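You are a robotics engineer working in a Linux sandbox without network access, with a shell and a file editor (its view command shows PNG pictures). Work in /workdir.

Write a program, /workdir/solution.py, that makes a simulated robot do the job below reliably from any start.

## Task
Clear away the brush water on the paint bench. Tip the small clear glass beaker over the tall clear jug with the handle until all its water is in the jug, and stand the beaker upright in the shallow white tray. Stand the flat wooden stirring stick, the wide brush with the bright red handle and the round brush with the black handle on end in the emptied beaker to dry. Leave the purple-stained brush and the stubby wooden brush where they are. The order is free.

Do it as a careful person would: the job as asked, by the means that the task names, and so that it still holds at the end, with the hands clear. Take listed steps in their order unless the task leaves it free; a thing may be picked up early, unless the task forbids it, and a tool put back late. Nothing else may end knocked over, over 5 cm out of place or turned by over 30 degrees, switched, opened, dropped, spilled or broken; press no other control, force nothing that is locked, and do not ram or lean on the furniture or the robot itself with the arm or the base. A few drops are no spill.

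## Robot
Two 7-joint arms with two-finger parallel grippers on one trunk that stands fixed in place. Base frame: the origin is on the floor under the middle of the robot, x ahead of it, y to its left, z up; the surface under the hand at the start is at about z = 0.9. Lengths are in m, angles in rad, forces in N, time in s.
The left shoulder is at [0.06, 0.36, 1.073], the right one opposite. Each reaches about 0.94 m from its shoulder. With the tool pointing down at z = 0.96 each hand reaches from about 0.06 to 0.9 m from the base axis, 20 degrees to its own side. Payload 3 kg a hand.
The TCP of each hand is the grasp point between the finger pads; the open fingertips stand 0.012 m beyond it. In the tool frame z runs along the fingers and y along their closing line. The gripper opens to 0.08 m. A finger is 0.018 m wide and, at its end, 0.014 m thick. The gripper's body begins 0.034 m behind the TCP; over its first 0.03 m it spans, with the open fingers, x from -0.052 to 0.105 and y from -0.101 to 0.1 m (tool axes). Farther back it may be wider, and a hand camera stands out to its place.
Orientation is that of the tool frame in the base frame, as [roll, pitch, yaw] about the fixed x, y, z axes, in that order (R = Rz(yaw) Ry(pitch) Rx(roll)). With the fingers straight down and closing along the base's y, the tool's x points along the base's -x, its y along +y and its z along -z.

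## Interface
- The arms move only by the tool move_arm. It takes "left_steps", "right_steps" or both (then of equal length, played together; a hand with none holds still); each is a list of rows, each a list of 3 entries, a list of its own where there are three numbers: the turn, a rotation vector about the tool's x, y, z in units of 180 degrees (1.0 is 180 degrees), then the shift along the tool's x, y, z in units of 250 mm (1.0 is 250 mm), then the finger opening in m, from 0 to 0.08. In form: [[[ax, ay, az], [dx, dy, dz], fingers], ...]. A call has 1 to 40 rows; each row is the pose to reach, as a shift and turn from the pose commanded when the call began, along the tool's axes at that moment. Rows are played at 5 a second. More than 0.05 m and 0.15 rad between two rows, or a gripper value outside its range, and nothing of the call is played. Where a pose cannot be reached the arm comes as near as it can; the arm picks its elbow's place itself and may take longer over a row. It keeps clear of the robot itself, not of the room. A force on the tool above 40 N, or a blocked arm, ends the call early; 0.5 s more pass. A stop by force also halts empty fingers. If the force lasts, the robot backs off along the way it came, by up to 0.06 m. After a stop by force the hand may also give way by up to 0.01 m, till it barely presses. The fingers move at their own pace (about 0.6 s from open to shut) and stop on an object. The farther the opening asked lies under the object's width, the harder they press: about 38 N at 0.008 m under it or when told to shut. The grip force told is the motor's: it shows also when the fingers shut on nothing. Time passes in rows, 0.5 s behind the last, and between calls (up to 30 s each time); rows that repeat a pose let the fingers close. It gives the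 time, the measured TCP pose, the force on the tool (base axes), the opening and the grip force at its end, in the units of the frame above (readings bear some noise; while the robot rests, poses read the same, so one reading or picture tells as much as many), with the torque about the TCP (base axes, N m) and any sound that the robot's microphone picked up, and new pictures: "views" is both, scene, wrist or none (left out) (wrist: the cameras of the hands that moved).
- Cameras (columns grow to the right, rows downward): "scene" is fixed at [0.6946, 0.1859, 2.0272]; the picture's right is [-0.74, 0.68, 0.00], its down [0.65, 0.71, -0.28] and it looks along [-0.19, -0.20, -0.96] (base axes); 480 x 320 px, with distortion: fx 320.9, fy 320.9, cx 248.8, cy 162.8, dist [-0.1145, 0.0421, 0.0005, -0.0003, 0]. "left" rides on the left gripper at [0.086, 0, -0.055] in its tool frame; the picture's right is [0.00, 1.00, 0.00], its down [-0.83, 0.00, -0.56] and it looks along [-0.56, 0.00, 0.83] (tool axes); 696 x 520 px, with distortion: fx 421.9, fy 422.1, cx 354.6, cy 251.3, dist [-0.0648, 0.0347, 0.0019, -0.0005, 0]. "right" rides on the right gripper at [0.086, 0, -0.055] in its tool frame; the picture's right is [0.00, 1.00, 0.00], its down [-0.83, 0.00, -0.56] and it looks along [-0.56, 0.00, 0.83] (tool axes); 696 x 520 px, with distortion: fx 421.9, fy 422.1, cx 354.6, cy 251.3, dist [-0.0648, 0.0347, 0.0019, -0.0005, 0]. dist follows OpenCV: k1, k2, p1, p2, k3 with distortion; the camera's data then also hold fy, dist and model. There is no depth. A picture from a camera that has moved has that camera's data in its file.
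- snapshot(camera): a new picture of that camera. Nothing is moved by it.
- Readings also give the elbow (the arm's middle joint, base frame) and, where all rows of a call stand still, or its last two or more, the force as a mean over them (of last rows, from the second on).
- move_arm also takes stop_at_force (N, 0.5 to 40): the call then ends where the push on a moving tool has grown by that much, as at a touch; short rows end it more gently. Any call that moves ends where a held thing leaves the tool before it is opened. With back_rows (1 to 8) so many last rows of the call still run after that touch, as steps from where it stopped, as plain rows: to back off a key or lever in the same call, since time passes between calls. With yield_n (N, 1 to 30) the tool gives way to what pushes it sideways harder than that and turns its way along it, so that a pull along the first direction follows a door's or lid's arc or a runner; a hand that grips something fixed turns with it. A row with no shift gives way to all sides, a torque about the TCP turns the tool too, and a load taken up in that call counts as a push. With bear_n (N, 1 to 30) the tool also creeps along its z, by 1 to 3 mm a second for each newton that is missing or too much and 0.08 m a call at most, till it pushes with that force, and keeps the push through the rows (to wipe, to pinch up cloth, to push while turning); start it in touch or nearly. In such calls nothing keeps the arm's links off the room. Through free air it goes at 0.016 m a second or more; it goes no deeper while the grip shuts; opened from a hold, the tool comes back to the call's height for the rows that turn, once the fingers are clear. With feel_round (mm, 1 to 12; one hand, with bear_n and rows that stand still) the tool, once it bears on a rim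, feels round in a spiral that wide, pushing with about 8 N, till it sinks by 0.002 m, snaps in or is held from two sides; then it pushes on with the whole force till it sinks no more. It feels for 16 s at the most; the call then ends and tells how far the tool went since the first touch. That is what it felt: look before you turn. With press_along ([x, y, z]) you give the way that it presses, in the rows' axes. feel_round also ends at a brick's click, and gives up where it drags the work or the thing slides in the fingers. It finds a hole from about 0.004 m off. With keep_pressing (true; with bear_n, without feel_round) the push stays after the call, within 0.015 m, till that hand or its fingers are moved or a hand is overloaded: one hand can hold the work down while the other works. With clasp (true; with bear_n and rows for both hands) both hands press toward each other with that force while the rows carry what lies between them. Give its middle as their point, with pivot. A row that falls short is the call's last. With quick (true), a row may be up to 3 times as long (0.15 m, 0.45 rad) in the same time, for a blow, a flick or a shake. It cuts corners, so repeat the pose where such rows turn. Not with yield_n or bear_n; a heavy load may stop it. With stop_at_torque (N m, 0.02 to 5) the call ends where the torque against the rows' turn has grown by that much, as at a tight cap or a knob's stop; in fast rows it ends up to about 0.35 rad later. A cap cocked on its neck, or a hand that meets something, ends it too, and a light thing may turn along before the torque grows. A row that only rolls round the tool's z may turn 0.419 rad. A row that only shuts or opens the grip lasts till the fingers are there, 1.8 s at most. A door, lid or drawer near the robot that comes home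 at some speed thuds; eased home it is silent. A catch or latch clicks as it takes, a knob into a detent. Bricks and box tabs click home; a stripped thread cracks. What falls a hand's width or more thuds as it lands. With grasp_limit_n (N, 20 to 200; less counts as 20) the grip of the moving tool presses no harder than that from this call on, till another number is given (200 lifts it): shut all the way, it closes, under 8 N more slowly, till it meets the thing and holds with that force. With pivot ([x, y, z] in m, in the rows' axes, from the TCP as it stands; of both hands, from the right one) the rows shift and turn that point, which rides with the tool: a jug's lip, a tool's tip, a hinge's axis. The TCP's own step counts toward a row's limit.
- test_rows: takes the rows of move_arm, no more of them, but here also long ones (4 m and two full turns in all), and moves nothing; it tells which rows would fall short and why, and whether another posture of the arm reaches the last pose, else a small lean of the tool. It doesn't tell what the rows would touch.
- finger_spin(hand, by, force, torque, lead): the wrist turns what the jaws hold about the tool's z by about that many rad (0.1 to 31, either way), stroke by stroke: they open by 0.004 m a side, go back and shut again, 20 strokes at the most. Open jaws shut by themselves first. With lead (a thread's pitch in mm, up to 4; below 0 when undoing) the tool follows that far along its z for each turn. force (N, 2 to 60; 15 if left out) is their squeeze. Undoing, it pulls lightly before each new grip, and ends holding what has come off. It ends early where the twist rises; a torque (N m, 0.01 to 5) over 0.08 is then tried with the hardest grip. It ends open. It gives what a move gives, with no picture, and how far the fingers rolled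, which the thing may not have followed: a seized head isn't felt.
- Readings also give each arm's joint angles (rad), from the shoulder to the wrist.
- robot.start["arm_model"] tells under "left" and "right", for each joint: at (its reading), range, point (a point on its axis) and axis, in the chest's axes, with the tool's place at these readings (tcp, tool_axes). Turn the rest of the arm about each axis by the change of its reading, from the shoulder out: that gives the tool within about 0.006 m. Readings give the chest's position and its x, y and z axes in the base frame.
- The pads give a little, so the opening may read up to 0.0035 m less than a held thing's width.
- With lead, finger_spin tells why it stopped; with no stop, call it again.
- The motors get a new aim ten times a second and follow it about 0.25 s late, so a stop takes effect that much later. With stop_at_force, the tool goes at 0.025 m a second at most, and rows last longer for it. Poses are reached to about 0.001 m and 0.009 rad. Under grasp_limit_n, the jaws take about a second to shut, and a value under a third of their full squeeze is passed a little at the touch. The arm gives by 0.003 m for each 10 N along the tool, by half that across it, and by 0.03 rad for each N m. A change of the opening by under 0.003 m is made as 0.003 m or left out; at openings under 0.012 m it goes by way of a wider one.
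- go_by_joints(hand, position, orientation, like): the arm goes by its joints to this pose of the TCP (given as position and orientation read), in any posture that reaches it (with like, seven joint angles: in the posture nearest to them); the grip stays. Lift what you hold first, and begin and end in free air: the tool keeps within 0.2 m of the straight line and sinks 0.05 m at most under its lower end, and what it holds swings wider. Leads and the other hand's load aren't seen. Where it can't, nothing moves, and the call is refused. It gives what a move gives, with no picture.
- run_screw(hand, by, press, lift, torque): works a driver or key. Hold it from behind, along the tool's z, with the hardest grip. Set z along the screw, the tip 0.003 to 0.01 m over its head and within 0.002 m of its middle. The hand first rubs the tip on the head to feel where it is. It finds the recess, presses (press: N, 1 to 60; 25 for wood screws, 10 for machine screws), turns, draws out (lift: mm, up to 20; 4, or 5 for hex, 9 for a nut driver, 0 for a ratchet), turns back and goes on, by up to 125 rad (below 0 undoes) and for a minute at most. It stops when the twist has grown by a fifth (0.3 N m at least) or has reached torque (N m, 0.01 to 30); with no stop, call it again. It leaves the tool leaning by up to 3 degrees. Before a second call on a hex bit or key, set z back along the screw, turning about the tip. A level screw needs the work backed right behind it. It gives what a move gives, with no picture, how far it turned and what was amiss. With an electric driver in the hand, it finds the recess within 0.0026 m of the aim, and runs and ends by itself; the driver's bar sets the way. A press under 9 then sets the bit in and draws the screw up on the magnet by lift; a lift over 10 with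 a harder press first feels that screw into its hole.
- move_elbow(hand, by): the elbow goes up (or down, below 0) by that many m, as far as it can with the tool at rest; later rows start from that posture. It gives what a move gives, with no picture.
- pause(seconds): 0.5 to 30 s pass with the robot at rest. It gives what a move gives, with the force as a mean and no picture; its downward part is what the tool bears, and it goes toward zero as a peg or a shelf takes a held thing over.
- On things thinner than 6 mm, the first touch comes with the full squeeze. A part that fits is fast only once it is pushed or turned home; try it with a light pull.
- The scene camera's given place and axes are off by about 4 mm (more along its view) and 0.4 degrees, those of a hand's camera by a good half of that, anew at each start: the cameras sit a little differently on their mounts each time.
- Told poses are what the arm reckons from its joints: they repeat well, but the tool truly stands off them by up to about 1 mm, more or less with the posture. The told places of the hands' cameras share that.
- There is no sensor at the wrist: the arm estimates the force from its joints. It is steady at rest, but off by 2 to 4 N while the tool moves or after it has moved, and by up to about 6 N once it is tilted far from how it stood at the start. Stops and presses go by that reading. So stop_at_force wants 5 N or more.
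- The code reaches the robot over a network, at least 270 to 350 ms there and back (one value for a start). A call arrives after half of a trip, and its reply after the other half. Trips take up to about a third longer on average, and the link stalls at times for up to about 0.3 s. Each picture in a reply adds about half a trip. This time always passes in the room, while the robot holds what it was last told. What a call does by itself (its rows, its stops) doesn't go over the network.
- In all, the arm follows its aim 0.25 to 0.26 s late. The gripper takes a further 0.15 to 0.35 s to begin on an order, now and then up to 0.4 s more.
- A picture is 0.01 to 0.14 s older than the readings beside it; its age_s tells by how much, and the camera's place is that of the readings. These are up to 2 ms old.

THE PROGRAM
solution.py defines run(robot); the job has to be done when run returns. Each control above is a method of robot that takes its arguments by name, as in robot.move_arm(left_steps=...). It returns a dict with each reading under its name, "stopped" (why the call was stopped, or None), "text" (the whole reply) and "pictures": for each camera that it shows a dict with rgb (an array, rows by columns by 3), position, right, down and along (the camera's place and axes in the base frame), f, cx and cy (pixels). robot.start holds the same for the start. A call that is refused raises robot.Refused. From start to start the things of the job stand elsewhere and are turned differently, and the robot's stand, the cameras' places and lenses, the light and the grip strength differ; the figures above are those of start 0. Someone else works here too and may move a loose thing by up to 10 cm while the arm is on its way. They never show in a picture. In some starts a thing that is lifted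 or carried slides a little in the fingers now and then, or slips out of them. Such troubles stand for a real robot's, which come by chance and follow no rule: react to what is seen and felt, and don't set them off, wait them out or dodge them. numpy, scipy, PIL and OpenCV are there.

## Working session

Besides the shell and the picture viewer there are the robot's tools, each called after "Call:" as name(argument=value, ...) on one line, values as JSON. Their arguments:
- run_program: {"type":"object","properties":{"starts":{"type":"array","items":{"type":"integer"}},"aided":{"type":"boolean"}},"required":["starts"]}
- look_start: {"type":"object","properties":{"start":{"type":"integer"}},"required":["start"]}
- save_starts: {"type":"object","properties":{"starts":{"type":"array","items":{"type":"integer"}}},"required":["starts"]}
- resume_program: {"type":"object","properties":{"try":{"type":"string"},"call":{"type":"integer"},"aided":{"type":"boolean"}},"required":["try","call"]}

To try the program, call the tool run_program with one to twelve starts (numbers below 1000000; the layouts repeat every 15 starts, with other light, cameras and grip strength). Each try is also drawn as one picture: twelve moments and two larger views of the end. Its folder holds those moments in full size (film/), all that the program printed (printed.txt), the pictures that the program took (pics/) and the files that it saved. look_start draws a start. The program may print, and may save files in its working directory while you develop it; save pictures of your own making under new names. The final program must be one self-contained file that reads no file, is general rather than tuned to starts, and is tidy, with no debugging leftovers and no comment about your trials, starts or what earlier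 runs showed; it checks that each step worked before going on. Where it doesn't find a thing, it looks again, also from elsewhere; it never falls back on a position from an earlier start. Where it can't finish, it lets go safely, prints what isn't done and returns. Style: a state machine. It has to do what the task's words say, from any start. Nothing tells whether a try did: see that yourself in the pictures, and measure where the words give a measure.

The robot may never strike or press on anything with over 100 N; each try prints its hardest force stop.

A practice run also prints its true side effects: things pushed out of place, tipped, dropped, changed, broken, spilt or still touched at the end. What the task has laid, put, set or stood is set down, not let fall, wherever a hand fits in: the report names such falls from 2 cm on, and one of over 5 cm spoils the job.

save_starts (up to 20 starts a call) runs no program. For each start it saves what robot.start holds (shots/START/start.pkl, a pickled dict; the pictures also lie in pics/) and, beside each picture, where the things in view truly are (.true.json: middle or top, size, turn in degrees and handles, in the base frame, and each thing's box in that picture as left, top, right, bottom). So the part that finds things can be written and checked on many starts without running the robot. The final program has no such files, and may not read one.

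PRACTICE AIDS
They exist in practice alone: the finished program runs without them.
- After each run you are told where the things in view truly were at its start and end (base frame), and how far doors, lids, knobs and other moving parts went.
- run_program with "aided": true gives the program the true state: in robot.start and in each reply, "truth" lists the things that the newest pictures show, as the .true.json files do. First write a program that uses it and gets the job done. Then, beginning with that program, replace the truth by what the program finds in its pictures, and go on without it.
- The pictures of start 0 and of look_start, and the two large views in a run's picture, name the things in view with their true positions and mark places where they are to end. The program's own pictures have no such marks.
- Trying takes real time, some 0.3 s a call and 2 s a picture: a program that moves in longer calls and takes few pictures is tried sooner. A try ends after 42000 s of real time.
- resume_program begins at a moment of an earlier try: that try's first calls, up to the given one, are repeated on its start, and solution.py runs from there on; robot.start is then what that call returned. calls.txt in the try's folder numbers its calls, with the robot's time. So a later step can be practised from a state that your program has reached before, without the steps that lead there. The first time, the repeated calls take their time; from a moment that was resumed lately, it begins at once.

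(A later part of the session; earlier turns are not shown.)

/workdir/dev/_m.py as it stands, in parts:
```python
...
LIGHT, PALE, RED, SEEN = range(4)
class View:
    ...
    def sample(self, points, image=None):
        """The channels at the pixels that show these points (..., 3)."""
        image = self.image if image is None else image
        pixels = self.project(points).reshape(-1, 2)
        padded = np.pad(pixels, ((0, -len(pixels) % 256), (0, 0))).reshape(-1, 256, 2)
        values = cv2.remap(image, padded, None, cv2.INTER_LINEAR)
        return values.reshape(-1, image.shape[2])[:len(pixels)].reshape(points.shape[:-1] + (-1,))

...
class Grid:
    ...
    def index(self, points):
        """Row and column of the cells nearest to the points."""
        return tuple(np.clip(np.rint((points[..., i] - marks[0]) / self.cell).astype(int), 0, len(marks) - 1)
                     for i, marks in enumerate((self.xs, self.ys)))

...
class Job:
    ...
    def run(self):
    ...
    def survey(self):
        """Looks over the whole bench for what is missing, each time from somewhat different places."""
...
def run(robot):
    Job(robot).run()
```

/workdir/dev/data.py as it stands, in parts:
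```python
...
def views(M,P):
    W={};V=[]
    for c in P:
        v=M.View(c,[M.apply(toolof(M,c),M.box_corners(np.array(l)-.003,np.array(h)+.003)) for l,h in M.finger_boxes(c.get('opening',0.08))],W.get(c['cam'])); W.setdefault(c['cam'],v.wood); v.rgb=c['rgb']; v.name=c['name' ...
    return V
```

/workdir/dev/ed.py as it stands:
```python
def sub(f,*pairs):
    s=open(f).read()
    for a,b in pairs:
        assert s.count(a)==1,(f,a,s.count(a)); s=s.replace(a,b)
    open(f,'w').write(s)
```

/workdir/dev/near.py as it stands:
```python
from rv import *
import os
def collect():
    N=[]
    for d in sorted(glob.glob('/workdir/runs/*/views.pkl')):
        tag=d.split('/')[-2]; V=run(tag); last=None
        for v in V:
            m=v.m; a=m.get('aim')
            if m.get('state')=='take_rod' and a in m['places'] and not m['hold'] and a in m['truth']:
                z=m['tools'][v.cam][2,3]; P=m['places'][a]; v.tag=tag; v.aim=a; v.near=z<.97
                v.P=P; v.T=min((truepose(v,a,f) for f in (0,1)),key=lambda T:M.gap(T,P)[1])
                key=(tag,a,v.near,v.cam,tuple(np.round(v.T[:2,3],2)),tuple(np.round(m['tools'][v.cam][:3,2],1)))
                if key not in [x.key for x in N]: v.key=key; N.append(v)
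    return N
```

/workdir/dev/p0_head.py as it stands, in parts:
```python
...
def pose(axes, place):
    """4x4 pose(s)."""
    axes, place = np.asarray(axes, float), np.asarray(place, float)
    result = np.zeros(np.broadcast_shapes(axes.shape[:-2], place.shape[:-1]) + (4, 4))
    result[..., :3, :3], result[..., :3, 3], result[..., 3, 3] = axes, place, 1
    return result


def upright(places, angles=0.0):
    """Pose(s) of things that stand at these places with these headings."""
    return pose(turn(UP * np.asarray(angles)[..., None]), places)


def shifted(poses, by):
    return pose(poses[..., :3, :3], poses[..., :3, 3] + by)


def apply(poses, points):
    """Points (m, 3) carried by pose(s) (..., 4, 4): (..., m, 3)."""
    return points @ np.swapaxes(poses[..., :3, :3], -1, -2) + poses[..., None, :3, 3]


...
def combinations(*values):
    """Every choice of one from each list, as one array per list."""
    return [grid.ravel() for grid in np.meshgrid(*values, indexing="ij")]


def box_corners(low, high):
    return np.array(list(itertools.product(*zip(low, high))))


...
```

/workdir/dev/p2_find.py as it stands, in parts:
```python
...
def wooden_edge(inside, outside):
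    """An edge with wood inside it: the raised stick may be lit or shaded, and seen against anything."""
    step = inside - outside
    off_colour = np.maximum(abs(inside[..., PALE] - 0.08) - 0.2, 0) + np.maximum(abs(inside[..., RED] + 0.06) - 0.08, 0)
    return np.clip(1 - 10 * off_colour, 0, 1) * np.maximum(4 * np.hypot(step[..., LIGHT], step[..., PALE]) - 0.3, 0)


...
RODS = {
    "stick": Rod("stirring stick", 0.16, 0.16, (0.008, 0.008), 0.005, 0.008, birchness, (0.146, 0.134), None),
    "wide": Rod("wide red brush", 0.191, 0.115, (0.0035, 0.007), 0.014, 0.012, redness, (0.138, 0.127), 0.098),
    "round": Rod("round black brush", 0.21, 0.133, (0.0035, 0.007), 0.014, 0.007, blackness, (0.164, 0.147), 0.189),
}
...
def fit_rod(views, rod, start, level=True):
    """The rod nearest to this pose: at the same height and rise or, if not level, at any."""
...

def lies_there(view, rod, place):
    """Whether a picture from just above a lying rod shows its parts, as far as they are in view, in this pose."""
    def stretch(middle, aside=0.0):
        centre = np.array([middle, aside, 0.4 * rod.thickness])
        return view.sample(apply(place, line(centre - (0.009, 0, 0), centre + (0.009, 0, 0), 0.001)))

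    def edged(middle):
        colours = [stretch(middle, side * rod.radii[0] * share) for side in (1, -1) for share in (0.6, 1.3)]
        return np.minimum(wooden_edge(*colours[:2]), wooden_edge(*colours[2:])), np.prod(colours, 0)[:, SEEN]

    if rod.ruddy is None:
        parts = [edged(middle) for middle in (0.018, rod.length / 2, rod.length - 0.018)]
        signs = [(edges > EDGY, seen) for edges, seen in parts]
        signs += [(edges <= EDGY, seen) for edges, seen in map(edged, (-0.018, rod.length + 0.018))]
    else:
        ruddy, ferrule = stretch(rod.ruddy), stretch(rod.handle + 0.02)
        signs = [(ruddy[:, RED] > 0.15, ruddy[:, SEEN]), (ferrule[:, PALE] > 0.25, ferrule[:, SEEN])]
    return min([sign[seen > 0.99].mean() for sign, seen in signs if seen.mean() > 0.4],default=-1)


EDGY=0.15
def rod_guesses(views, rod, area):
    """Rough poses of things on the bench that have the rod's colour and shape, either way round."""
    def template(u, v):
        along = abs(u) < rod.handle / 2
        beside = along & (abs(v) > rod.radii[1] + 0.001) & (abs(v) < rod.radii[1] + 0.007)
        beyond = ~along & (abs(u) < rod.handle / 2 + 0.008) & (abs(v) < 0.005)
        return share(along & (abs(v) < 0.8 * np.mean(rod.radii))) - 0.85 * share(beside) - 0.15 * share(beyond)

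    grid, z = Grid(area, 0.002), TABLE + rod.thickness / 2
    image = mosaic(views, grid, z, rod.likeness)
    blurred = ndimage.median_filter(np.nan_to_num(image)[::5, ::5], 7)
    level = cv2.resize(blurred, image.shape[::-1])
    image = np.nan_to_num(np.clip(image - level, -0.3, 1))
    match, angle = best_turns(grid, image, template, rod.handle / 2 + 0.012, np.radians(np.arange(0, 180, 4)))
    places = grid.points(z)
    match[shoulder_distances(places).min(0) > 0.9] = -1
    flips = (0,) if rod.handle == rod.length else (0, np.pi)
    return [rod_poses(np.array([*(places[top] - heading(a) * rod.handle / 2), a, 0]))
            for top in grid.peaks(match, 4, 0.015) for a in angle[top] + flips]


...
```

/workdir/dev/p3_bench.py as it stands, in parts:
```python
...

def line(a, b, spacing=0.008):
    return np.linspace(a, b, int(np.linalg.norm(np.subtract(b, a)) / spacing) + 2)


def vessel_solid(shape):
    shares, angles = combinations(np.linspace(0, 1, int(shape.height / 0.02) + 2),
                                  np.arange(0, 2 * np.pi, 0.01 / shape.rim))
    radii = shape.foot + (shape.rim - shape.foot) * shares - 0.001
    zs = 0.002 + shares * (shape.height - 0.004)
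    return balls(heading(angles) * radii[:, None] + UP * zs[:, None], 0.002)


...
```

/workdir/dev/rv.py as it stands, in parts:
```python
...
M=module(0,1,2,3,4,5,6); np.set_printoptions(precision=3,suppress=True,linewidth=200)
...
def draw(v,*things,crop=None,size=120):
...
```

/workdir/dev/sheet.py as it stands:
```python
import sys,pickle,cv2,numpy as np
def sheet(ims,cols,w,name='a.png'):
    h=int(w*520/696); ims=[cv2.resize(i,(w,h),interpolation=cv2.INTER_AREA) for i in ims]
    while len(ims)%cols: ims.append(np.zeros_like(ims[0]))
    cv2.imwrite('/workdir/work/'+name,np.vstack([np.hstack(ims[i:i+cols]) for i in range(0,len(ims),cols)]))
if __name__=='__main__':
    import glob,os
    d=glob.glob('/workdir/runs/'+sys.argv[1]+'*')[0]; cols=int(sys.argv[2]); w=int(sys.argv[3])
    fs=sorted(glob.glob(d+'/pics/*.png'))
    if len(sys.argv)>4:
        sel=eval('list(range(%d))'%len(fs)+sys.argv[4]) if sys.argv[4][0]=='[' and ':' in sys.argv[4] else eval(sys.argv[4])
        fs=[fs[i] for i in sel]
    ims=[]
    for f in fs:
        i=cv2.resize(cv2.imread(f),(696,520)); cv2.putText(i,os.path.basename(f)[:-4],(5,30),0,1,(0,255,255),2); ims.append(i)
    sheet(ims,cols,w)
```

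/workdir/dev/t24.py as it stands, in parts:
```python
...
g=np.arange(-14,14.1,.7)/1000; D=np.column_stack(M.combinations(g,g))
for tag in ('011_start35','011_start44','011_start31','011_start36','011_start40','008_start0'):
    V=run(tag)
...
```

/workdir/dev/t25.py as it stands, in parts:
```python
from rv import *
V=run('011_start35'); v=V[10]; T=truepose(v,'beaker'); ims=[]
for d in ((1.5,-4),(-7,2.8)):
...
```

```bash
cd /workdir/dev; python3 - <<'E'
from ed import sub
s=open('p2_find.py').read()
a=s.index('def lies_there('); b=s.index('def rod_guesses(')
new='''def lies_there(view, rod, place):
    """Whether a picture from just above a lying rod shows its parts, as far as they are in view, at this pose."""
    def stretch(middle, aside=0.0):
        centre = np.array([middle, aside, 0.4 * rod.thickness])
        return view.sample(apply(poses, line(centre - (0.009, 0, 0), centre + (0.009, 0, 0), 0.001)))

    def edged(middle, wanted):
        colours = [stretch(middle, side * rod.radii[0] * part) for side in (1, -1) for part in (0.6, 1.3)]
        edges = np.minimum(wooden_edge(*colours[:2]), wooden_edge(*colours[2:]))
        return (edges > 0.15) == wanted, np.prod(colours, 0)[..., SEEN]

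    poses = place @ upright(np.column_stack(combinations((0, -0.005, 0.005), (0, -0.0015, 0.0015, -0.003, 0.003), (0,))))
    if rod.ruddy is None:
        parts = [edged(middle, 0 < middle < rod.length)
                 for middle in (-0.018, 0.018, rod.length / 2, rod.length - 0.018, rod.length + 0.018)]
    else:
        ruddy, ferrule = stretch(rod.ruddy), stretch(rod.handle + 0.02)
        parts = [(ruddy[..., RED] > 0.15, ruddy[..., SEEN]), (ferrule[..., PALE] > 0.25, ferrule[..., SEEN])]
    right, seen = np.swapaxes(parts, 0, 1) > 0.99
    in_view, fitting = seen.mean(-1) > 0.4, (right & seen).sum(-1) > 0.7 * seen.sum(-1)
    return ((fitting | ~in_view).all(0) & (in_view.sum(0) >= 2)).any()


'''
open('p2_find.py','w').write(s[:a]+new+s[b:])
sub('p2_find.py',("(0.164, 0.147), 0.189)","(0.164, 0.147), 0.19)"))
sub('p3_bench.py',('''def line(a, b, spacing=0.008):
    return np.linspace(a, b, int(np.linalg.norm(np.subtract(b, a)) / spacing) + 2)


''',''))
sub('p0_head.py',('''def box_corners(''','''def line(a, b, spacing=0.008):
    return np.linspace(a, b, int(np.linalg.norm(np.subtract(b, a)) / spacing) + 2)


def box_corners('''))
E
cat > ev3.py <<'E'
from near import *
N=collect(); N.sort(key=lambda v:(v.aim,v.near))
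for v in N:
    if not v.near: continue
    n=v.aim; rod=M.RODS[n]; o=f'{n:5} {v.tag[-2:]} {v.n:2} believed {M.lies_there(v,rod,v.P):d} true {M.lies_there(v,rod,v.T):d} | '
    for d in ((.006,0),(-.006,0),(0,.002),(0,-.002),None,(.02,0),(-.02,0),(.03,0),(-.03,0),(.04,0),(-.04,0),(.06,0),(-.06,0),(.09,0),(-.09,0),None,(0,.01),(0,-.01),(0,.02),(0,-.02),(0,.03),(0,-.03),(.05,.05)):
        o+='| ' if d is None else f'{M.lies_there(v,rod,M.shifted(v.P,v.P[:3,:2]@d)):d} '
    print(o)
E
python3 ev3.py
cat > ev4.py <<'E'
from near import *
import sys
k=int(sys.argv[1]); items=[*range(15,30),'011_start31','011_start35','011_start36','011_start40','011_start44'][k::2]; D=[]
for s in items:
    if type(s) is int: P,T=survey(s); V=views(M,P)
    else:
        V=run(s)[:10]; t=V[-1].m['truth']; T={n:(np.array(t[n]['centre'][:2]),np.radians(t[n]['yaw'])) for n in M.RODS}
    D.append((V,T['stick']))
for lo,gain,wr,off in ((0,5,1.5,.05),(-.2,5,1.5,.05),(0,7,1.5,.05),(0,5,2.5,.05),(0,5,2.5,.1),(0,4,4,.1),(0,5,1.5,.02),(0,5,3,.06)):
    def f(c): return np.clip(gain*(c[...,0]-wr*c[...,2]-3*np.maximum(abs(c[...,1])-.1,0)-off),lo,1.3)
    r=M.RODS['stick']._replace(likeness=f); G=[];B=[]
    for V,T in D:
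        good,bad=[0],[0]
        for g in M.rod_guesses(V,r,M.AREA):
            x=M.fit_rod(V,r,g); e=M.apply(x.pose,np.array([[.08,0,0]]))[0][:2]-T[0]
            (good if np.hypot(*e)<.015 else bad).append(x.score)
        G.append(max(good)); B.append(max(bad))
    print(k,(lo,gain,wr,off),'true',np.round(sorted(G),2)[:5],'false',np.round(sorted(B),2)[-4:],'margin',round(min(np.subtract(G,B)),2),flush=True)
E
export OMP_NUM_THREADS=1; python3 ev4.py 0 > /tmp/a0 & (sleep 2; python3 ev4.py 1 > /tmp/a1); wait; paste -d'\n' /tmp/a0 /tmp/a1
```

```text
round 31 35 believed 1 true 1 | 1 1 1 1 | 1 0 0 0 0 0 0 0 0 0 | 0 0 0 0 0 0 0 
round 35 35 believed 1 true 1 | 1 1 1 1 | 1 0 0 0 0 0 0 0 0 0 | 0 0 0 0 0 0 0 
round 36 44 believed 1 true 1 | 1 1 1 1 | 1 0 0 0 0 0 0 0 0 0 | 0 0 0 0 0 0 0 
round 40 35 believed 1 true 1 | 1 1 1 1 | 0 0 0 0 0 0 0 0 0 0 | 0 0 0 0 0 0 0 
round 44 37 believed 1 true 1 | 1 1 1 1 | 1 0 0 0 0 0 0 0 0 0 | 0 0 0 0 0 0 0 
0 (0, 5, 1.5, 0.05) true [0.51 0.58 0.58 0.58 0.6 ] false [0.27 0.31 0.32 0.36] margin 0.26
1 (0, 5, 1.5, 0.05) true [0.51 0.6  0.63 0.65 0.66] false [0.29 0.3  0.3  0.32] margin 0.33
0 (-0.2, 5, 1.5, 0.05) true [0.55 0.58 0.6  0.61 0.62] false [0.36 0.4  0.43 0.48] margin 0.19
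1 (-0.2, 5, 1.5, 0.05) true [0.53 0.65 0.68 0.71 0.72] false [0.39 0.39 0.41 0.42] margin 0.12
0 (0, 7, 1.5, 0.05) true [0.57 0.61 0.63 0.64 0.65] false [0.35 0.4  0.4  0.45] margin 0.25
1 (0, 7, 1.5, 0.05) true [0.56 0.66 0.71 0.71 0.72] false [0.37 0.37 0.38 0.41] margin 0.31
0 (0, 5, 2.5, 0.05) true [0.55 0.59 0.61 0.61 0.62] false [0.35 0.37 0.4  0.45] margin 0.22
1 (0, 5, 2.5, 0.05) true [0.53 0.64 0.68 0.7  0.71] false [0.34 0.34 0.35 0.37] margin 0.27
0 (0, 5, 2.5, 0.1) true [0.48 0.56 0.56 0.57 0.6 ] false [0.26 0.28 0.33 0.34] margin 0.25
1 (0, 5, 2.5, 0.1) true [0.49 0.57 0.59 0.61 0.64] false [0.26 0.28 0.29 0.31] margin 0.28
0 (0, 4, 4, 0.1) true [0.51 0.56 0.57 0.57 0.58] false [0.28 0.31 0.35 0.37] margin 0.23
1 (0, 4, 4, 0.1) true [0.5  0.59 0.64 0.65 0.66] false [0.3  0.3  0.31 0.31] margin 0.25
0 (0, 5, 1.5, 0.02) true [0.55 0.58 0.6  0.61 0.61] false [0.38 0.39 0.4  0.46] margin 0.21
1 (0, 5, 1.5, 0.02) true [0.53 0.64 0.67 0.69 0.7 ] false [0.36 0.36 0.37 0.38] margin 0.14
0 (0, 5, 3, 0.06) true [0.56 0.59 0.61 0.62 0.62] false [0.36 0.37 0.41 0.44] margin 0.22
1 (0, 5, 3, 0.06) true [0.54 0.64 0.69 0.71 0.72] false [0.34 0.35 0.36 0.38] margin 0.25Traceback (most recent call last):
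  File "/workdir/dev/ev3.py", line 5, in <module>
    n=v.aim; rod=M.RODS[n]; o=f'{n:5} {v.tag[-2:]} {v.n:2} believed {M.lies_there(v,rod,v.P):d} true {M.lies_there(v,rod,v.T):d} | '
                                                                     ~~~~~~~~~~~~^^^^^^^^^^^
  File "/workdir/dev/_m.py", line 621, in lies_there
    right, seen = np.swapaxes(parts, 0, 1) > 0.99
                  ~~~~~~~~~~~^^^^^^^^^^^^^
    return _wrapfunc(a, 'swapaxes', axis1, axis2)
    return _wrapit(obj, method, *args, **kwds)
    conv = _array_converter(obj)
ValueError: setting an array element with a sequence. The requested array has an inhomogeneous shape after 3 dimensions. The detected shape was (5, 2, 15) + inhomogeneous part.
```

```bash
cd /workdir/dev; python3 - <<'E'
from ed import sub
sub('p2_find.py',("line(centre - (0.009, 0, 0), centre + (0.009, 0, 0), 0.001)","np.linspace(centre - (0.009, 0, 0), centre + (0.009, 0, 0), 19)"))
sub('p0_head.py',('''def line(a, b, spacing=0.008):
    return np.linspace(a, b, int(np.linalg.norm(np.subtract(b, a)) / spacing) + 2)


''',''))
sub('p3_bench.py',('''def vessel_solid(''','''def line(a, b, spacing=0.008):
    return np.linspace(a, b, int(np.linalg.norm(np.subtract(b, a)) / spacing) + 2)


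def vessel_solid('''))
E
python3 ev3.py; cat fake.py; cat t14.py
```

```text
round 31 35 believed 1 true 1 | 1 1 1 1 | 1 0 0 0 0 0 0 0 0 0 | 0 0 0 0 0 0 0 
round 35 35 believed 1 true 1 | 1 1 1 1 | 1 0 0 0 0 0 0 0 0 0 | 0 0 0 0 0 0 0 
round 36 44 believed 1 true 1 | 1 1 1 1 | 1 0 0 0 0 0 0 0 0 0 | 0 0 0 0 0 0 0 
round 40 35 believed 1 true 1 | 1 1 1 1 | 0 0 0 0 0 0 0 0 0 0 | 0 0 0 0 0 0 0 
round 44 37 believed 1 true 1 | 1 1 1 1 | 1 0 0 0 0 0 0 0 0 0 | 0 0 0 0 0 0 0 
stick t0 21 believed 1 true 1 | 1 1 1 1 | 1 1 0 0 0 0 0 0 0 0 | 0 0 0 0 0 0 0 
stick t0 11 believed 1 true 1 | 1 1 1 1 | 1 0 0 0 0 0 0 0 0 0 | 0 0 0 0 0 0 0 
stick 31 23 believed 1 true 1 | 1 1 1 1 | 1 0 0 0 0 0 0 0 0 0 | 0 0 0 0 0 0 0 
stick 35 23 believed 1 true 1 | 1 1 1 1 | 0 1 0 0 0 0 0 0 0 0 | 0 0 0 0 0 0 0 
stick 36 23 believed 0 true 1 | 0 0 0 0 | 0 0 0 0 0 0 1 0 0 0 | 0 0 0 0 0 0 0 
stick 40 23 believed 1 true 1 | 1 1 1 1 | 1 0 0 0 0 0 0 0 0 0 | 0 0 0 0 0 0 0 
stick 44 23 believed 1 true 1 | 1 1 1 1 | 1 0 0 0 0 0 0 0 0 0 | 0 0 0 0 0 0 0 
stick 44 25 believed 1 true 1 | 1 1 1 1 | 0 1 0 0 0 0 1 0 0 0 | 0 0 0 0 0 0 0 
wide  t0 27 believed 1 true 1 | 1 1 1 1 | 1 0 0 0 0 0 0 0 0 0 | 0 0 0 0 0 0 0 
wide  31 29 believed 1 true 1 | 1 1 1 1 | 1 0 0 0 0 0 0 0 0 0 | 0 0 0 0 0 0 0 
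wide  35 29 believed 1 true 1 | 1 1 1 1 | 0 1 0 0 0 0 0 0 0 0 | 0 0 0 0 0 0 0 
wide  36 36 believed 1 true 1 | 1 1 1 1 | 0 1 0 0 0 0 0 0 0 0 | 0 0 0 0 0 0 0 
wide  36 38 believed 1 true 1 | 1 1 1 1 | 1 0 0 0 0 0 0 0 0 0 | 0 0 0 0 0 0 0 
wide  40 29 believed 1 true 1 | 1 1 1 1 | 1 0 0 0 0 0 0 0 0 0 | 0 0 0 0 0 0 0 
wide  44 31 believed 1 true 1 | 1 1 1 1 | 0 0 0 0 0 0 0 0 0 0 | 0 0 0 0 0 0 0 
# kinematic stand-in: perception replaced by a toy world, to exercise planner and state machine
from data import *; import time,sys,pickle,types
from scipy.spatial.transform import Rotation
M=module(0,1,2,3,4,5,6); np.set_printoptions(precision=2,suppress=True,linewidth=200)
class Refused(Exception): pass
VERB=os.environ.get('V'); WID={'beaker':.0048,'stick':.0148,'wide':.0184,'round':.013}
def settle(p,foot):
    u=M.heading(M.azimuth(p[:3,0])); side=np.cross(M.UP,u); tip=p[:3,3]-foot; a=np.clip(tip@side,-.02,.02)
    tip=side*a-u*np.sqrt(max(.027**2-a*a,0))+M.UP*.006; top=side*a*.7+u*np.sqrt(.031**2-a*a*.49)+M.UP*.09; d=M.unit(top-tip)
    return M.rod_poses(np.r_[foot+tip,M.azimuth(d),np.arcsin(d[2])])
def bystanders(s):
    d={}
    for L in pickle.load(open(glob.glob(f'/workdir/runs/00[567]_start{s+15}')[0]+'/truth.pkl','rb')):
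        for t in L: d[t['name']]=t
    dx=d['clogged stencil brush']['centre'][0]-.68; o={}
    for n,t in d.items():
        if 'centre' in t and 'size' in t and n not in('glue size beaker','water jug','stirring stick','wide wash brush','paint tray','big round brush'):
            h=np.array(t['size'])/2; o[n]=M.balls(M.apply(M.upright(t['centre'],np.radians(t['yaw'])),M.lattice([(-h,h)],.012)),0.)
    o['wringer']=M.balls(M.lattice([((.77,-.485,.9),(.97,-.395,.95)),((.88,-.49,.95),(.94,-.39,1.0)),((.9,-.6,.99),(.92,-.49,1.02))],.015)+(dx,0,0),0.)
    return o
class Robot:
    Refused=Refused
    def __init__(s,st,W,events):
        s.start=st; s.A={h:M.Arm(st,h) for h in M.HANDS}; s.q={h:np.array(st[h+'_joint angles']) for h in M.HANDS}; s.w=dict.fromkeys(M.HANDS,.08); s.t=0; s.n=0
        s.W=W; s.held=None; s.trail=[]; s.events=events; s.cpu=time.process_time(); s.spent=0; s.relay=False
    def rd(s,stop=None):
        s.n+=1; s.t+=.85; o={'stopped':stop,'time':s.t}
        for h in M.HANDS:
            T=s.A[h].tools(s.q[h]); o[h+'_position']=T[:3,3]; o[h+'_orientation']=Rotation.from_matrix(T[:3,:3]).as_euler('xyz'); o[h+'_joint angles']=s.q[h]
            o[h+'_gripper_width']=WID[s.held[1]] if s.held and s.held[0]==h else s.w[h]
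        s.cpu=time.process_time(); return o
    def tick(s): d=time.process_time()-s.cpu; s.t+=d; s.spent+=d
    def drop(s):
        n=s.held[1]; P=s.W[n]; s.held=None; B=s.W['beaker'][:3,3]
        if n=='beaker': s.W[n]=M.upright(np.r_[P[:2,3],.904 if M.level_distance(P[:3,3],s.W['tray'][:3,3])<.06 else .9])
        elif P[2,0]>.6 and M.level_distance(P[:3,3],B)<.035: s.W[n]=settle(P,B)
        else: s.W[n]=M.upright(np.r_[P[:2,3],.9+M.RODS[n].thickness/2],M.azimuth(P[:3,0]))
    def at(s,h,q):
        s.q[h]=q; T=s.A[h].tools(q); s.trail.append((h,q.copy(),s.q[M.OTHER[h]].copy(),WID[s.held[1]] if s.held and s.held[0]==h else s.w[h],s.held and s.held[0]==h and (s.held[1],T@s.held[2])))
        if s.held and s.held[0]==h: s.W[s.held[1]]=T@s.held[2]
        for e in list(s.events):
            kind,n,a=e[:3]
            if kind=='move' and not(s.held and s.held[1]==n) and np.linalg.norm(M.carried(s.W[n],M.SOLIDS[n])[:,:3]-T[:3,3],axis=1).min()<a:
                s.W[n]=M.shifted(s.W[n],np.array([*e[3],0])); s.events.remove(e)
            if kind=='slip' and s.held and s.held[1]==n and s.W[n][2,3]>.9+a:
                s.drop(); s.events.remove(e); return 'the held thing left the tool'
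    def move_arm(s,stop_at_force=None,**k):
        s.tick(); (key,rows),=k.items(); h=key[:-6]; A=s.A[h]; T0=A.tools(s.q[h]); assert 0<len(rows)<=40; last=T0
        for t,d,w in rows:
            T=T0@M.pose(M.turn(np.array(t)*np.pi),np.array(d)*.25); g=M.gap(last,T); assert g[0]<.05 and g[1]<.15,g; last=T; q=s.q[h]
            for _ in range(3): q=np.clip(A.nudge(q,T),A.low-.08,A.high+.08)
            if w==0 and s.w[h]>0:
                for n in WID:
                    if np.linalg.norm(M.carried(s.W[n],M.SOLIDS[n])[:,:3]-T[:3,3],axis=1).min()<.014 and not(n in M.RODS and s.W[n][2,0]>.6): s.held=(h,n,np.linalg.inv(T)@(s.W[n]@M.upright((.16,0,0),np.pi) if n=='stick' and np.linalg.norm(s.W[n][:3,3]-T[:3,3])<.075 and not s.relay else s.W[n]))
            if w>0 and s.held and s.held[0]==h: s.drop()
            s.w[h]=w; s.t+=.2; stop=s.at(h,q)
            if stop: return s.rd(stop)
            if stop_at_force and s.held and s.held[0]==h and s.W[s.held[1]][2,3]<(.9075 if s.W[s.held[1]][2,0]>.6 else .9 ): return s.rd('force')
        return s.rd()
    def go_by_joints(s,hand,position,orientation,like):
        s.tick(); s.t+=.8+1.2*abs(np.array(like)-s.q[hand]).max()
        for q in np.linspace(s.q[hand],like,16)[1:]:
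            stop=s.at(hand,q)
            if stop: return s.rd(stop)
        return s.rd()
    def pause(s,seconds): s.tick(); s.t+=seconds; return s.rd()
def world(s):
    P,T=survey(s+15); V=views(M,P)
    W={'beaker':M.upright(np.r_[T['beaker'],.9]),'jug':M.upright(np.r_[T['jug'],.9],T['handle']),'tray':M.upright(np.r_[T['tray'][0],.9],T['tray'][1])}
    for k,r in M.RODS.items(): W[k]=M.upright(np.r_[T[k][0],.9+r.thickness/2]-M.heading(T[k][1])*r.length/2,T[k][1])
    return W,V
def play(s,events=(),jig=None):
    W,V=world(s); R=Robot(pickle.load(open(f'/workdir/shots/{s}/start.pkl','rb')),W,list(events)); J=M.Job(R); log=[]; cpu={}
    if jig: jig(W)
    carve=J.bench.carve; J.bench.carve=lambda v:carve(V)
    def look(h): R.t+=.9; return types.SimpleNamespace(eye=J.rig.eye(h))
    J.rig.look=look
    lying=lambda n:not(R.held and R.held[1]==n) and W[n][2,0]<.6
    def same(n):
        P=W[n]; L=J.bench.places.get(n)
        return P@M.upright((.16,0,0),np.pi) if n=='stick' and L is not None and P[:3,0]@L[:3,0]<0 else P
    J.refit=lambda n,v:M.Found(same(n),.95) if lying(n) and M.gap(same(n),J.bench.places[n])[0]<.02 else M.Found(J.bench.places[n],.1)
    J.seek=lambda n,v,a:M.Found(W[n],.9) if lying(n) and any(M.level_distance(x.eye,W[n][:3,3])<1.2*(x.eye[2]-.9)+.1 for x in v) else None
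    M.find_standing_rod=lambda v,rod,f,e=None:(lambda n:M.Found(W[n],.7 if W[n][2,0]>.6 else .1))([k for k in M.RODS if M.RODS[k] is rod][0])
    M.fit_held=lambda v,n,t,g,e:M.Found(W[n],.5)
    for f in ('take_beaker','pour','place_beaker','put_down','stand_rod','take_rod','viewpoints','route'):
        def w(*a,f=f,o=getattr(J.planner,f)):
            t=time.process_time(); m=o(*a); cpu[f]=cpu.get(f,0)+time.process_time()-t
            if f=='viewpoints': log.append('v' if len(m)>1 else '=')
            if f=='take_rod': R.relay=m.relay
            if f not in('route','viewpoints'): log.append(f"{f[:6] if f!='take_rod' else a[0]}:{m.hand[0]}{m.cost:.1f}"+(' RELAY' if m.relay else ''))
            return m
        setattr(J.planner,f,w)
    for f in ('survey','search'):
        setattr(J,f,lambda f=f,o=getattr(J,f):(log.append(f.upper()),o())[1])
    M.print=lambda t:log.append('<'+t+'>'); R.cpu=time.process_time(); J.run()
    near={}
    for h in M.HANDS:
        tr=[x for x in R.trail if x[0]==h]; Q=np.array([x[1] for x in tr]); T=R.A[h].tools(Q); ws=np.array([x[3] for x in tr]); L=R.A[h].links(Q)[:,3:]
        loads=[M.carried(x[4][1],M.SOLIDS[x[4][0]]) for x in tr if x[4]]
        for n,o in bystanders(s).items():
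            if VERB:
                for i in range(len(T)):
                    g=M.hand_gaps(T[i:i+1],ws[i],o)[0]; gl=M.ball_gaps(M.carried(tr[i][4][1],M.SOLIDS[tr[i][4][0]]),o).min() if tr[i][4] else 1
                    if min(g,gl)<.008: print('  ',n,h,i,round(g*1000),round(gl*1000),T[i,:3,3],ws[i],tr[i][4] and tr[i][4][0])
            g=min(min(M.hand_gaps(T[ws==w],w,o).min() for w in set(ws)),M.ball_gaps(L,o).min(),M.ball_gaps(np.concatenate(loads),o).min() if loads else 1)
            if g<.02: near[n[-12:]]=min(round(g*1000),near.get(n[-12:],99))
        O=R.A[M.OTHER[h]].solid(np.array([x[2] for x in tr])); S=R.A[h].solid(Q)
        near['arms']=min(near.get('arms',999),round(1000*(np.linalg.norm(S[:,:,None,:3]-O[:,None,:,:3],axis=-1)-S[:,:,None,3]-O[:,None,:,3]).min()))
    print(s,events,' '.join(log),f'|| robot {R.t:.0f} cpu {R.spent:.0f}',{k:round(v) for k,v in cpu.items() if v>1},near,flush=True)
if __name__=='__main__':
    for s in eval(sys.argv[1]): play(s,eval(sys.argv[2]) if len(sys.argv)>2 else ())
from fake import *
E=[[('move','beaker',.15,(-.07,-.05))],[('move','beaker',.02,(.0,-.06))],[('move','jug',.12,(-.05,.08))],[('move','tray',.2,(-.02,.09))],
[('move','stick',.15,(.06,.05))],[('move','wide',.012,(.0,-.05))],[('slip','stick',.04)],[('slip','wide',.2)],[('slip','round',.05),('slip','round',.15)],[('slip','beaker',.015)]]
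k=int(sys.argv[1])
for i,e in list(enumerate(E))[k::2]: play([0,7,11][i%3],e)
```

```bash
cd /workdir/dev; cat > t26.py <<'E'
from rv import *
ims=[]
for tag,ns in (('011_start31',(30,31,24,25)),('011_start44',(38,39,32,33)),('011_start40',(30,31,36,37))):
    V=run(tag)
    for n in ns:
        v=V[n]; h,a,g=v.m['hold']; ims.append(draw(v,(a,v.m['tools'][h]@np.linalg.inv(g))))
sheet(ims,4,490)
E
python3 t26.py
```

```text
(no output)
```

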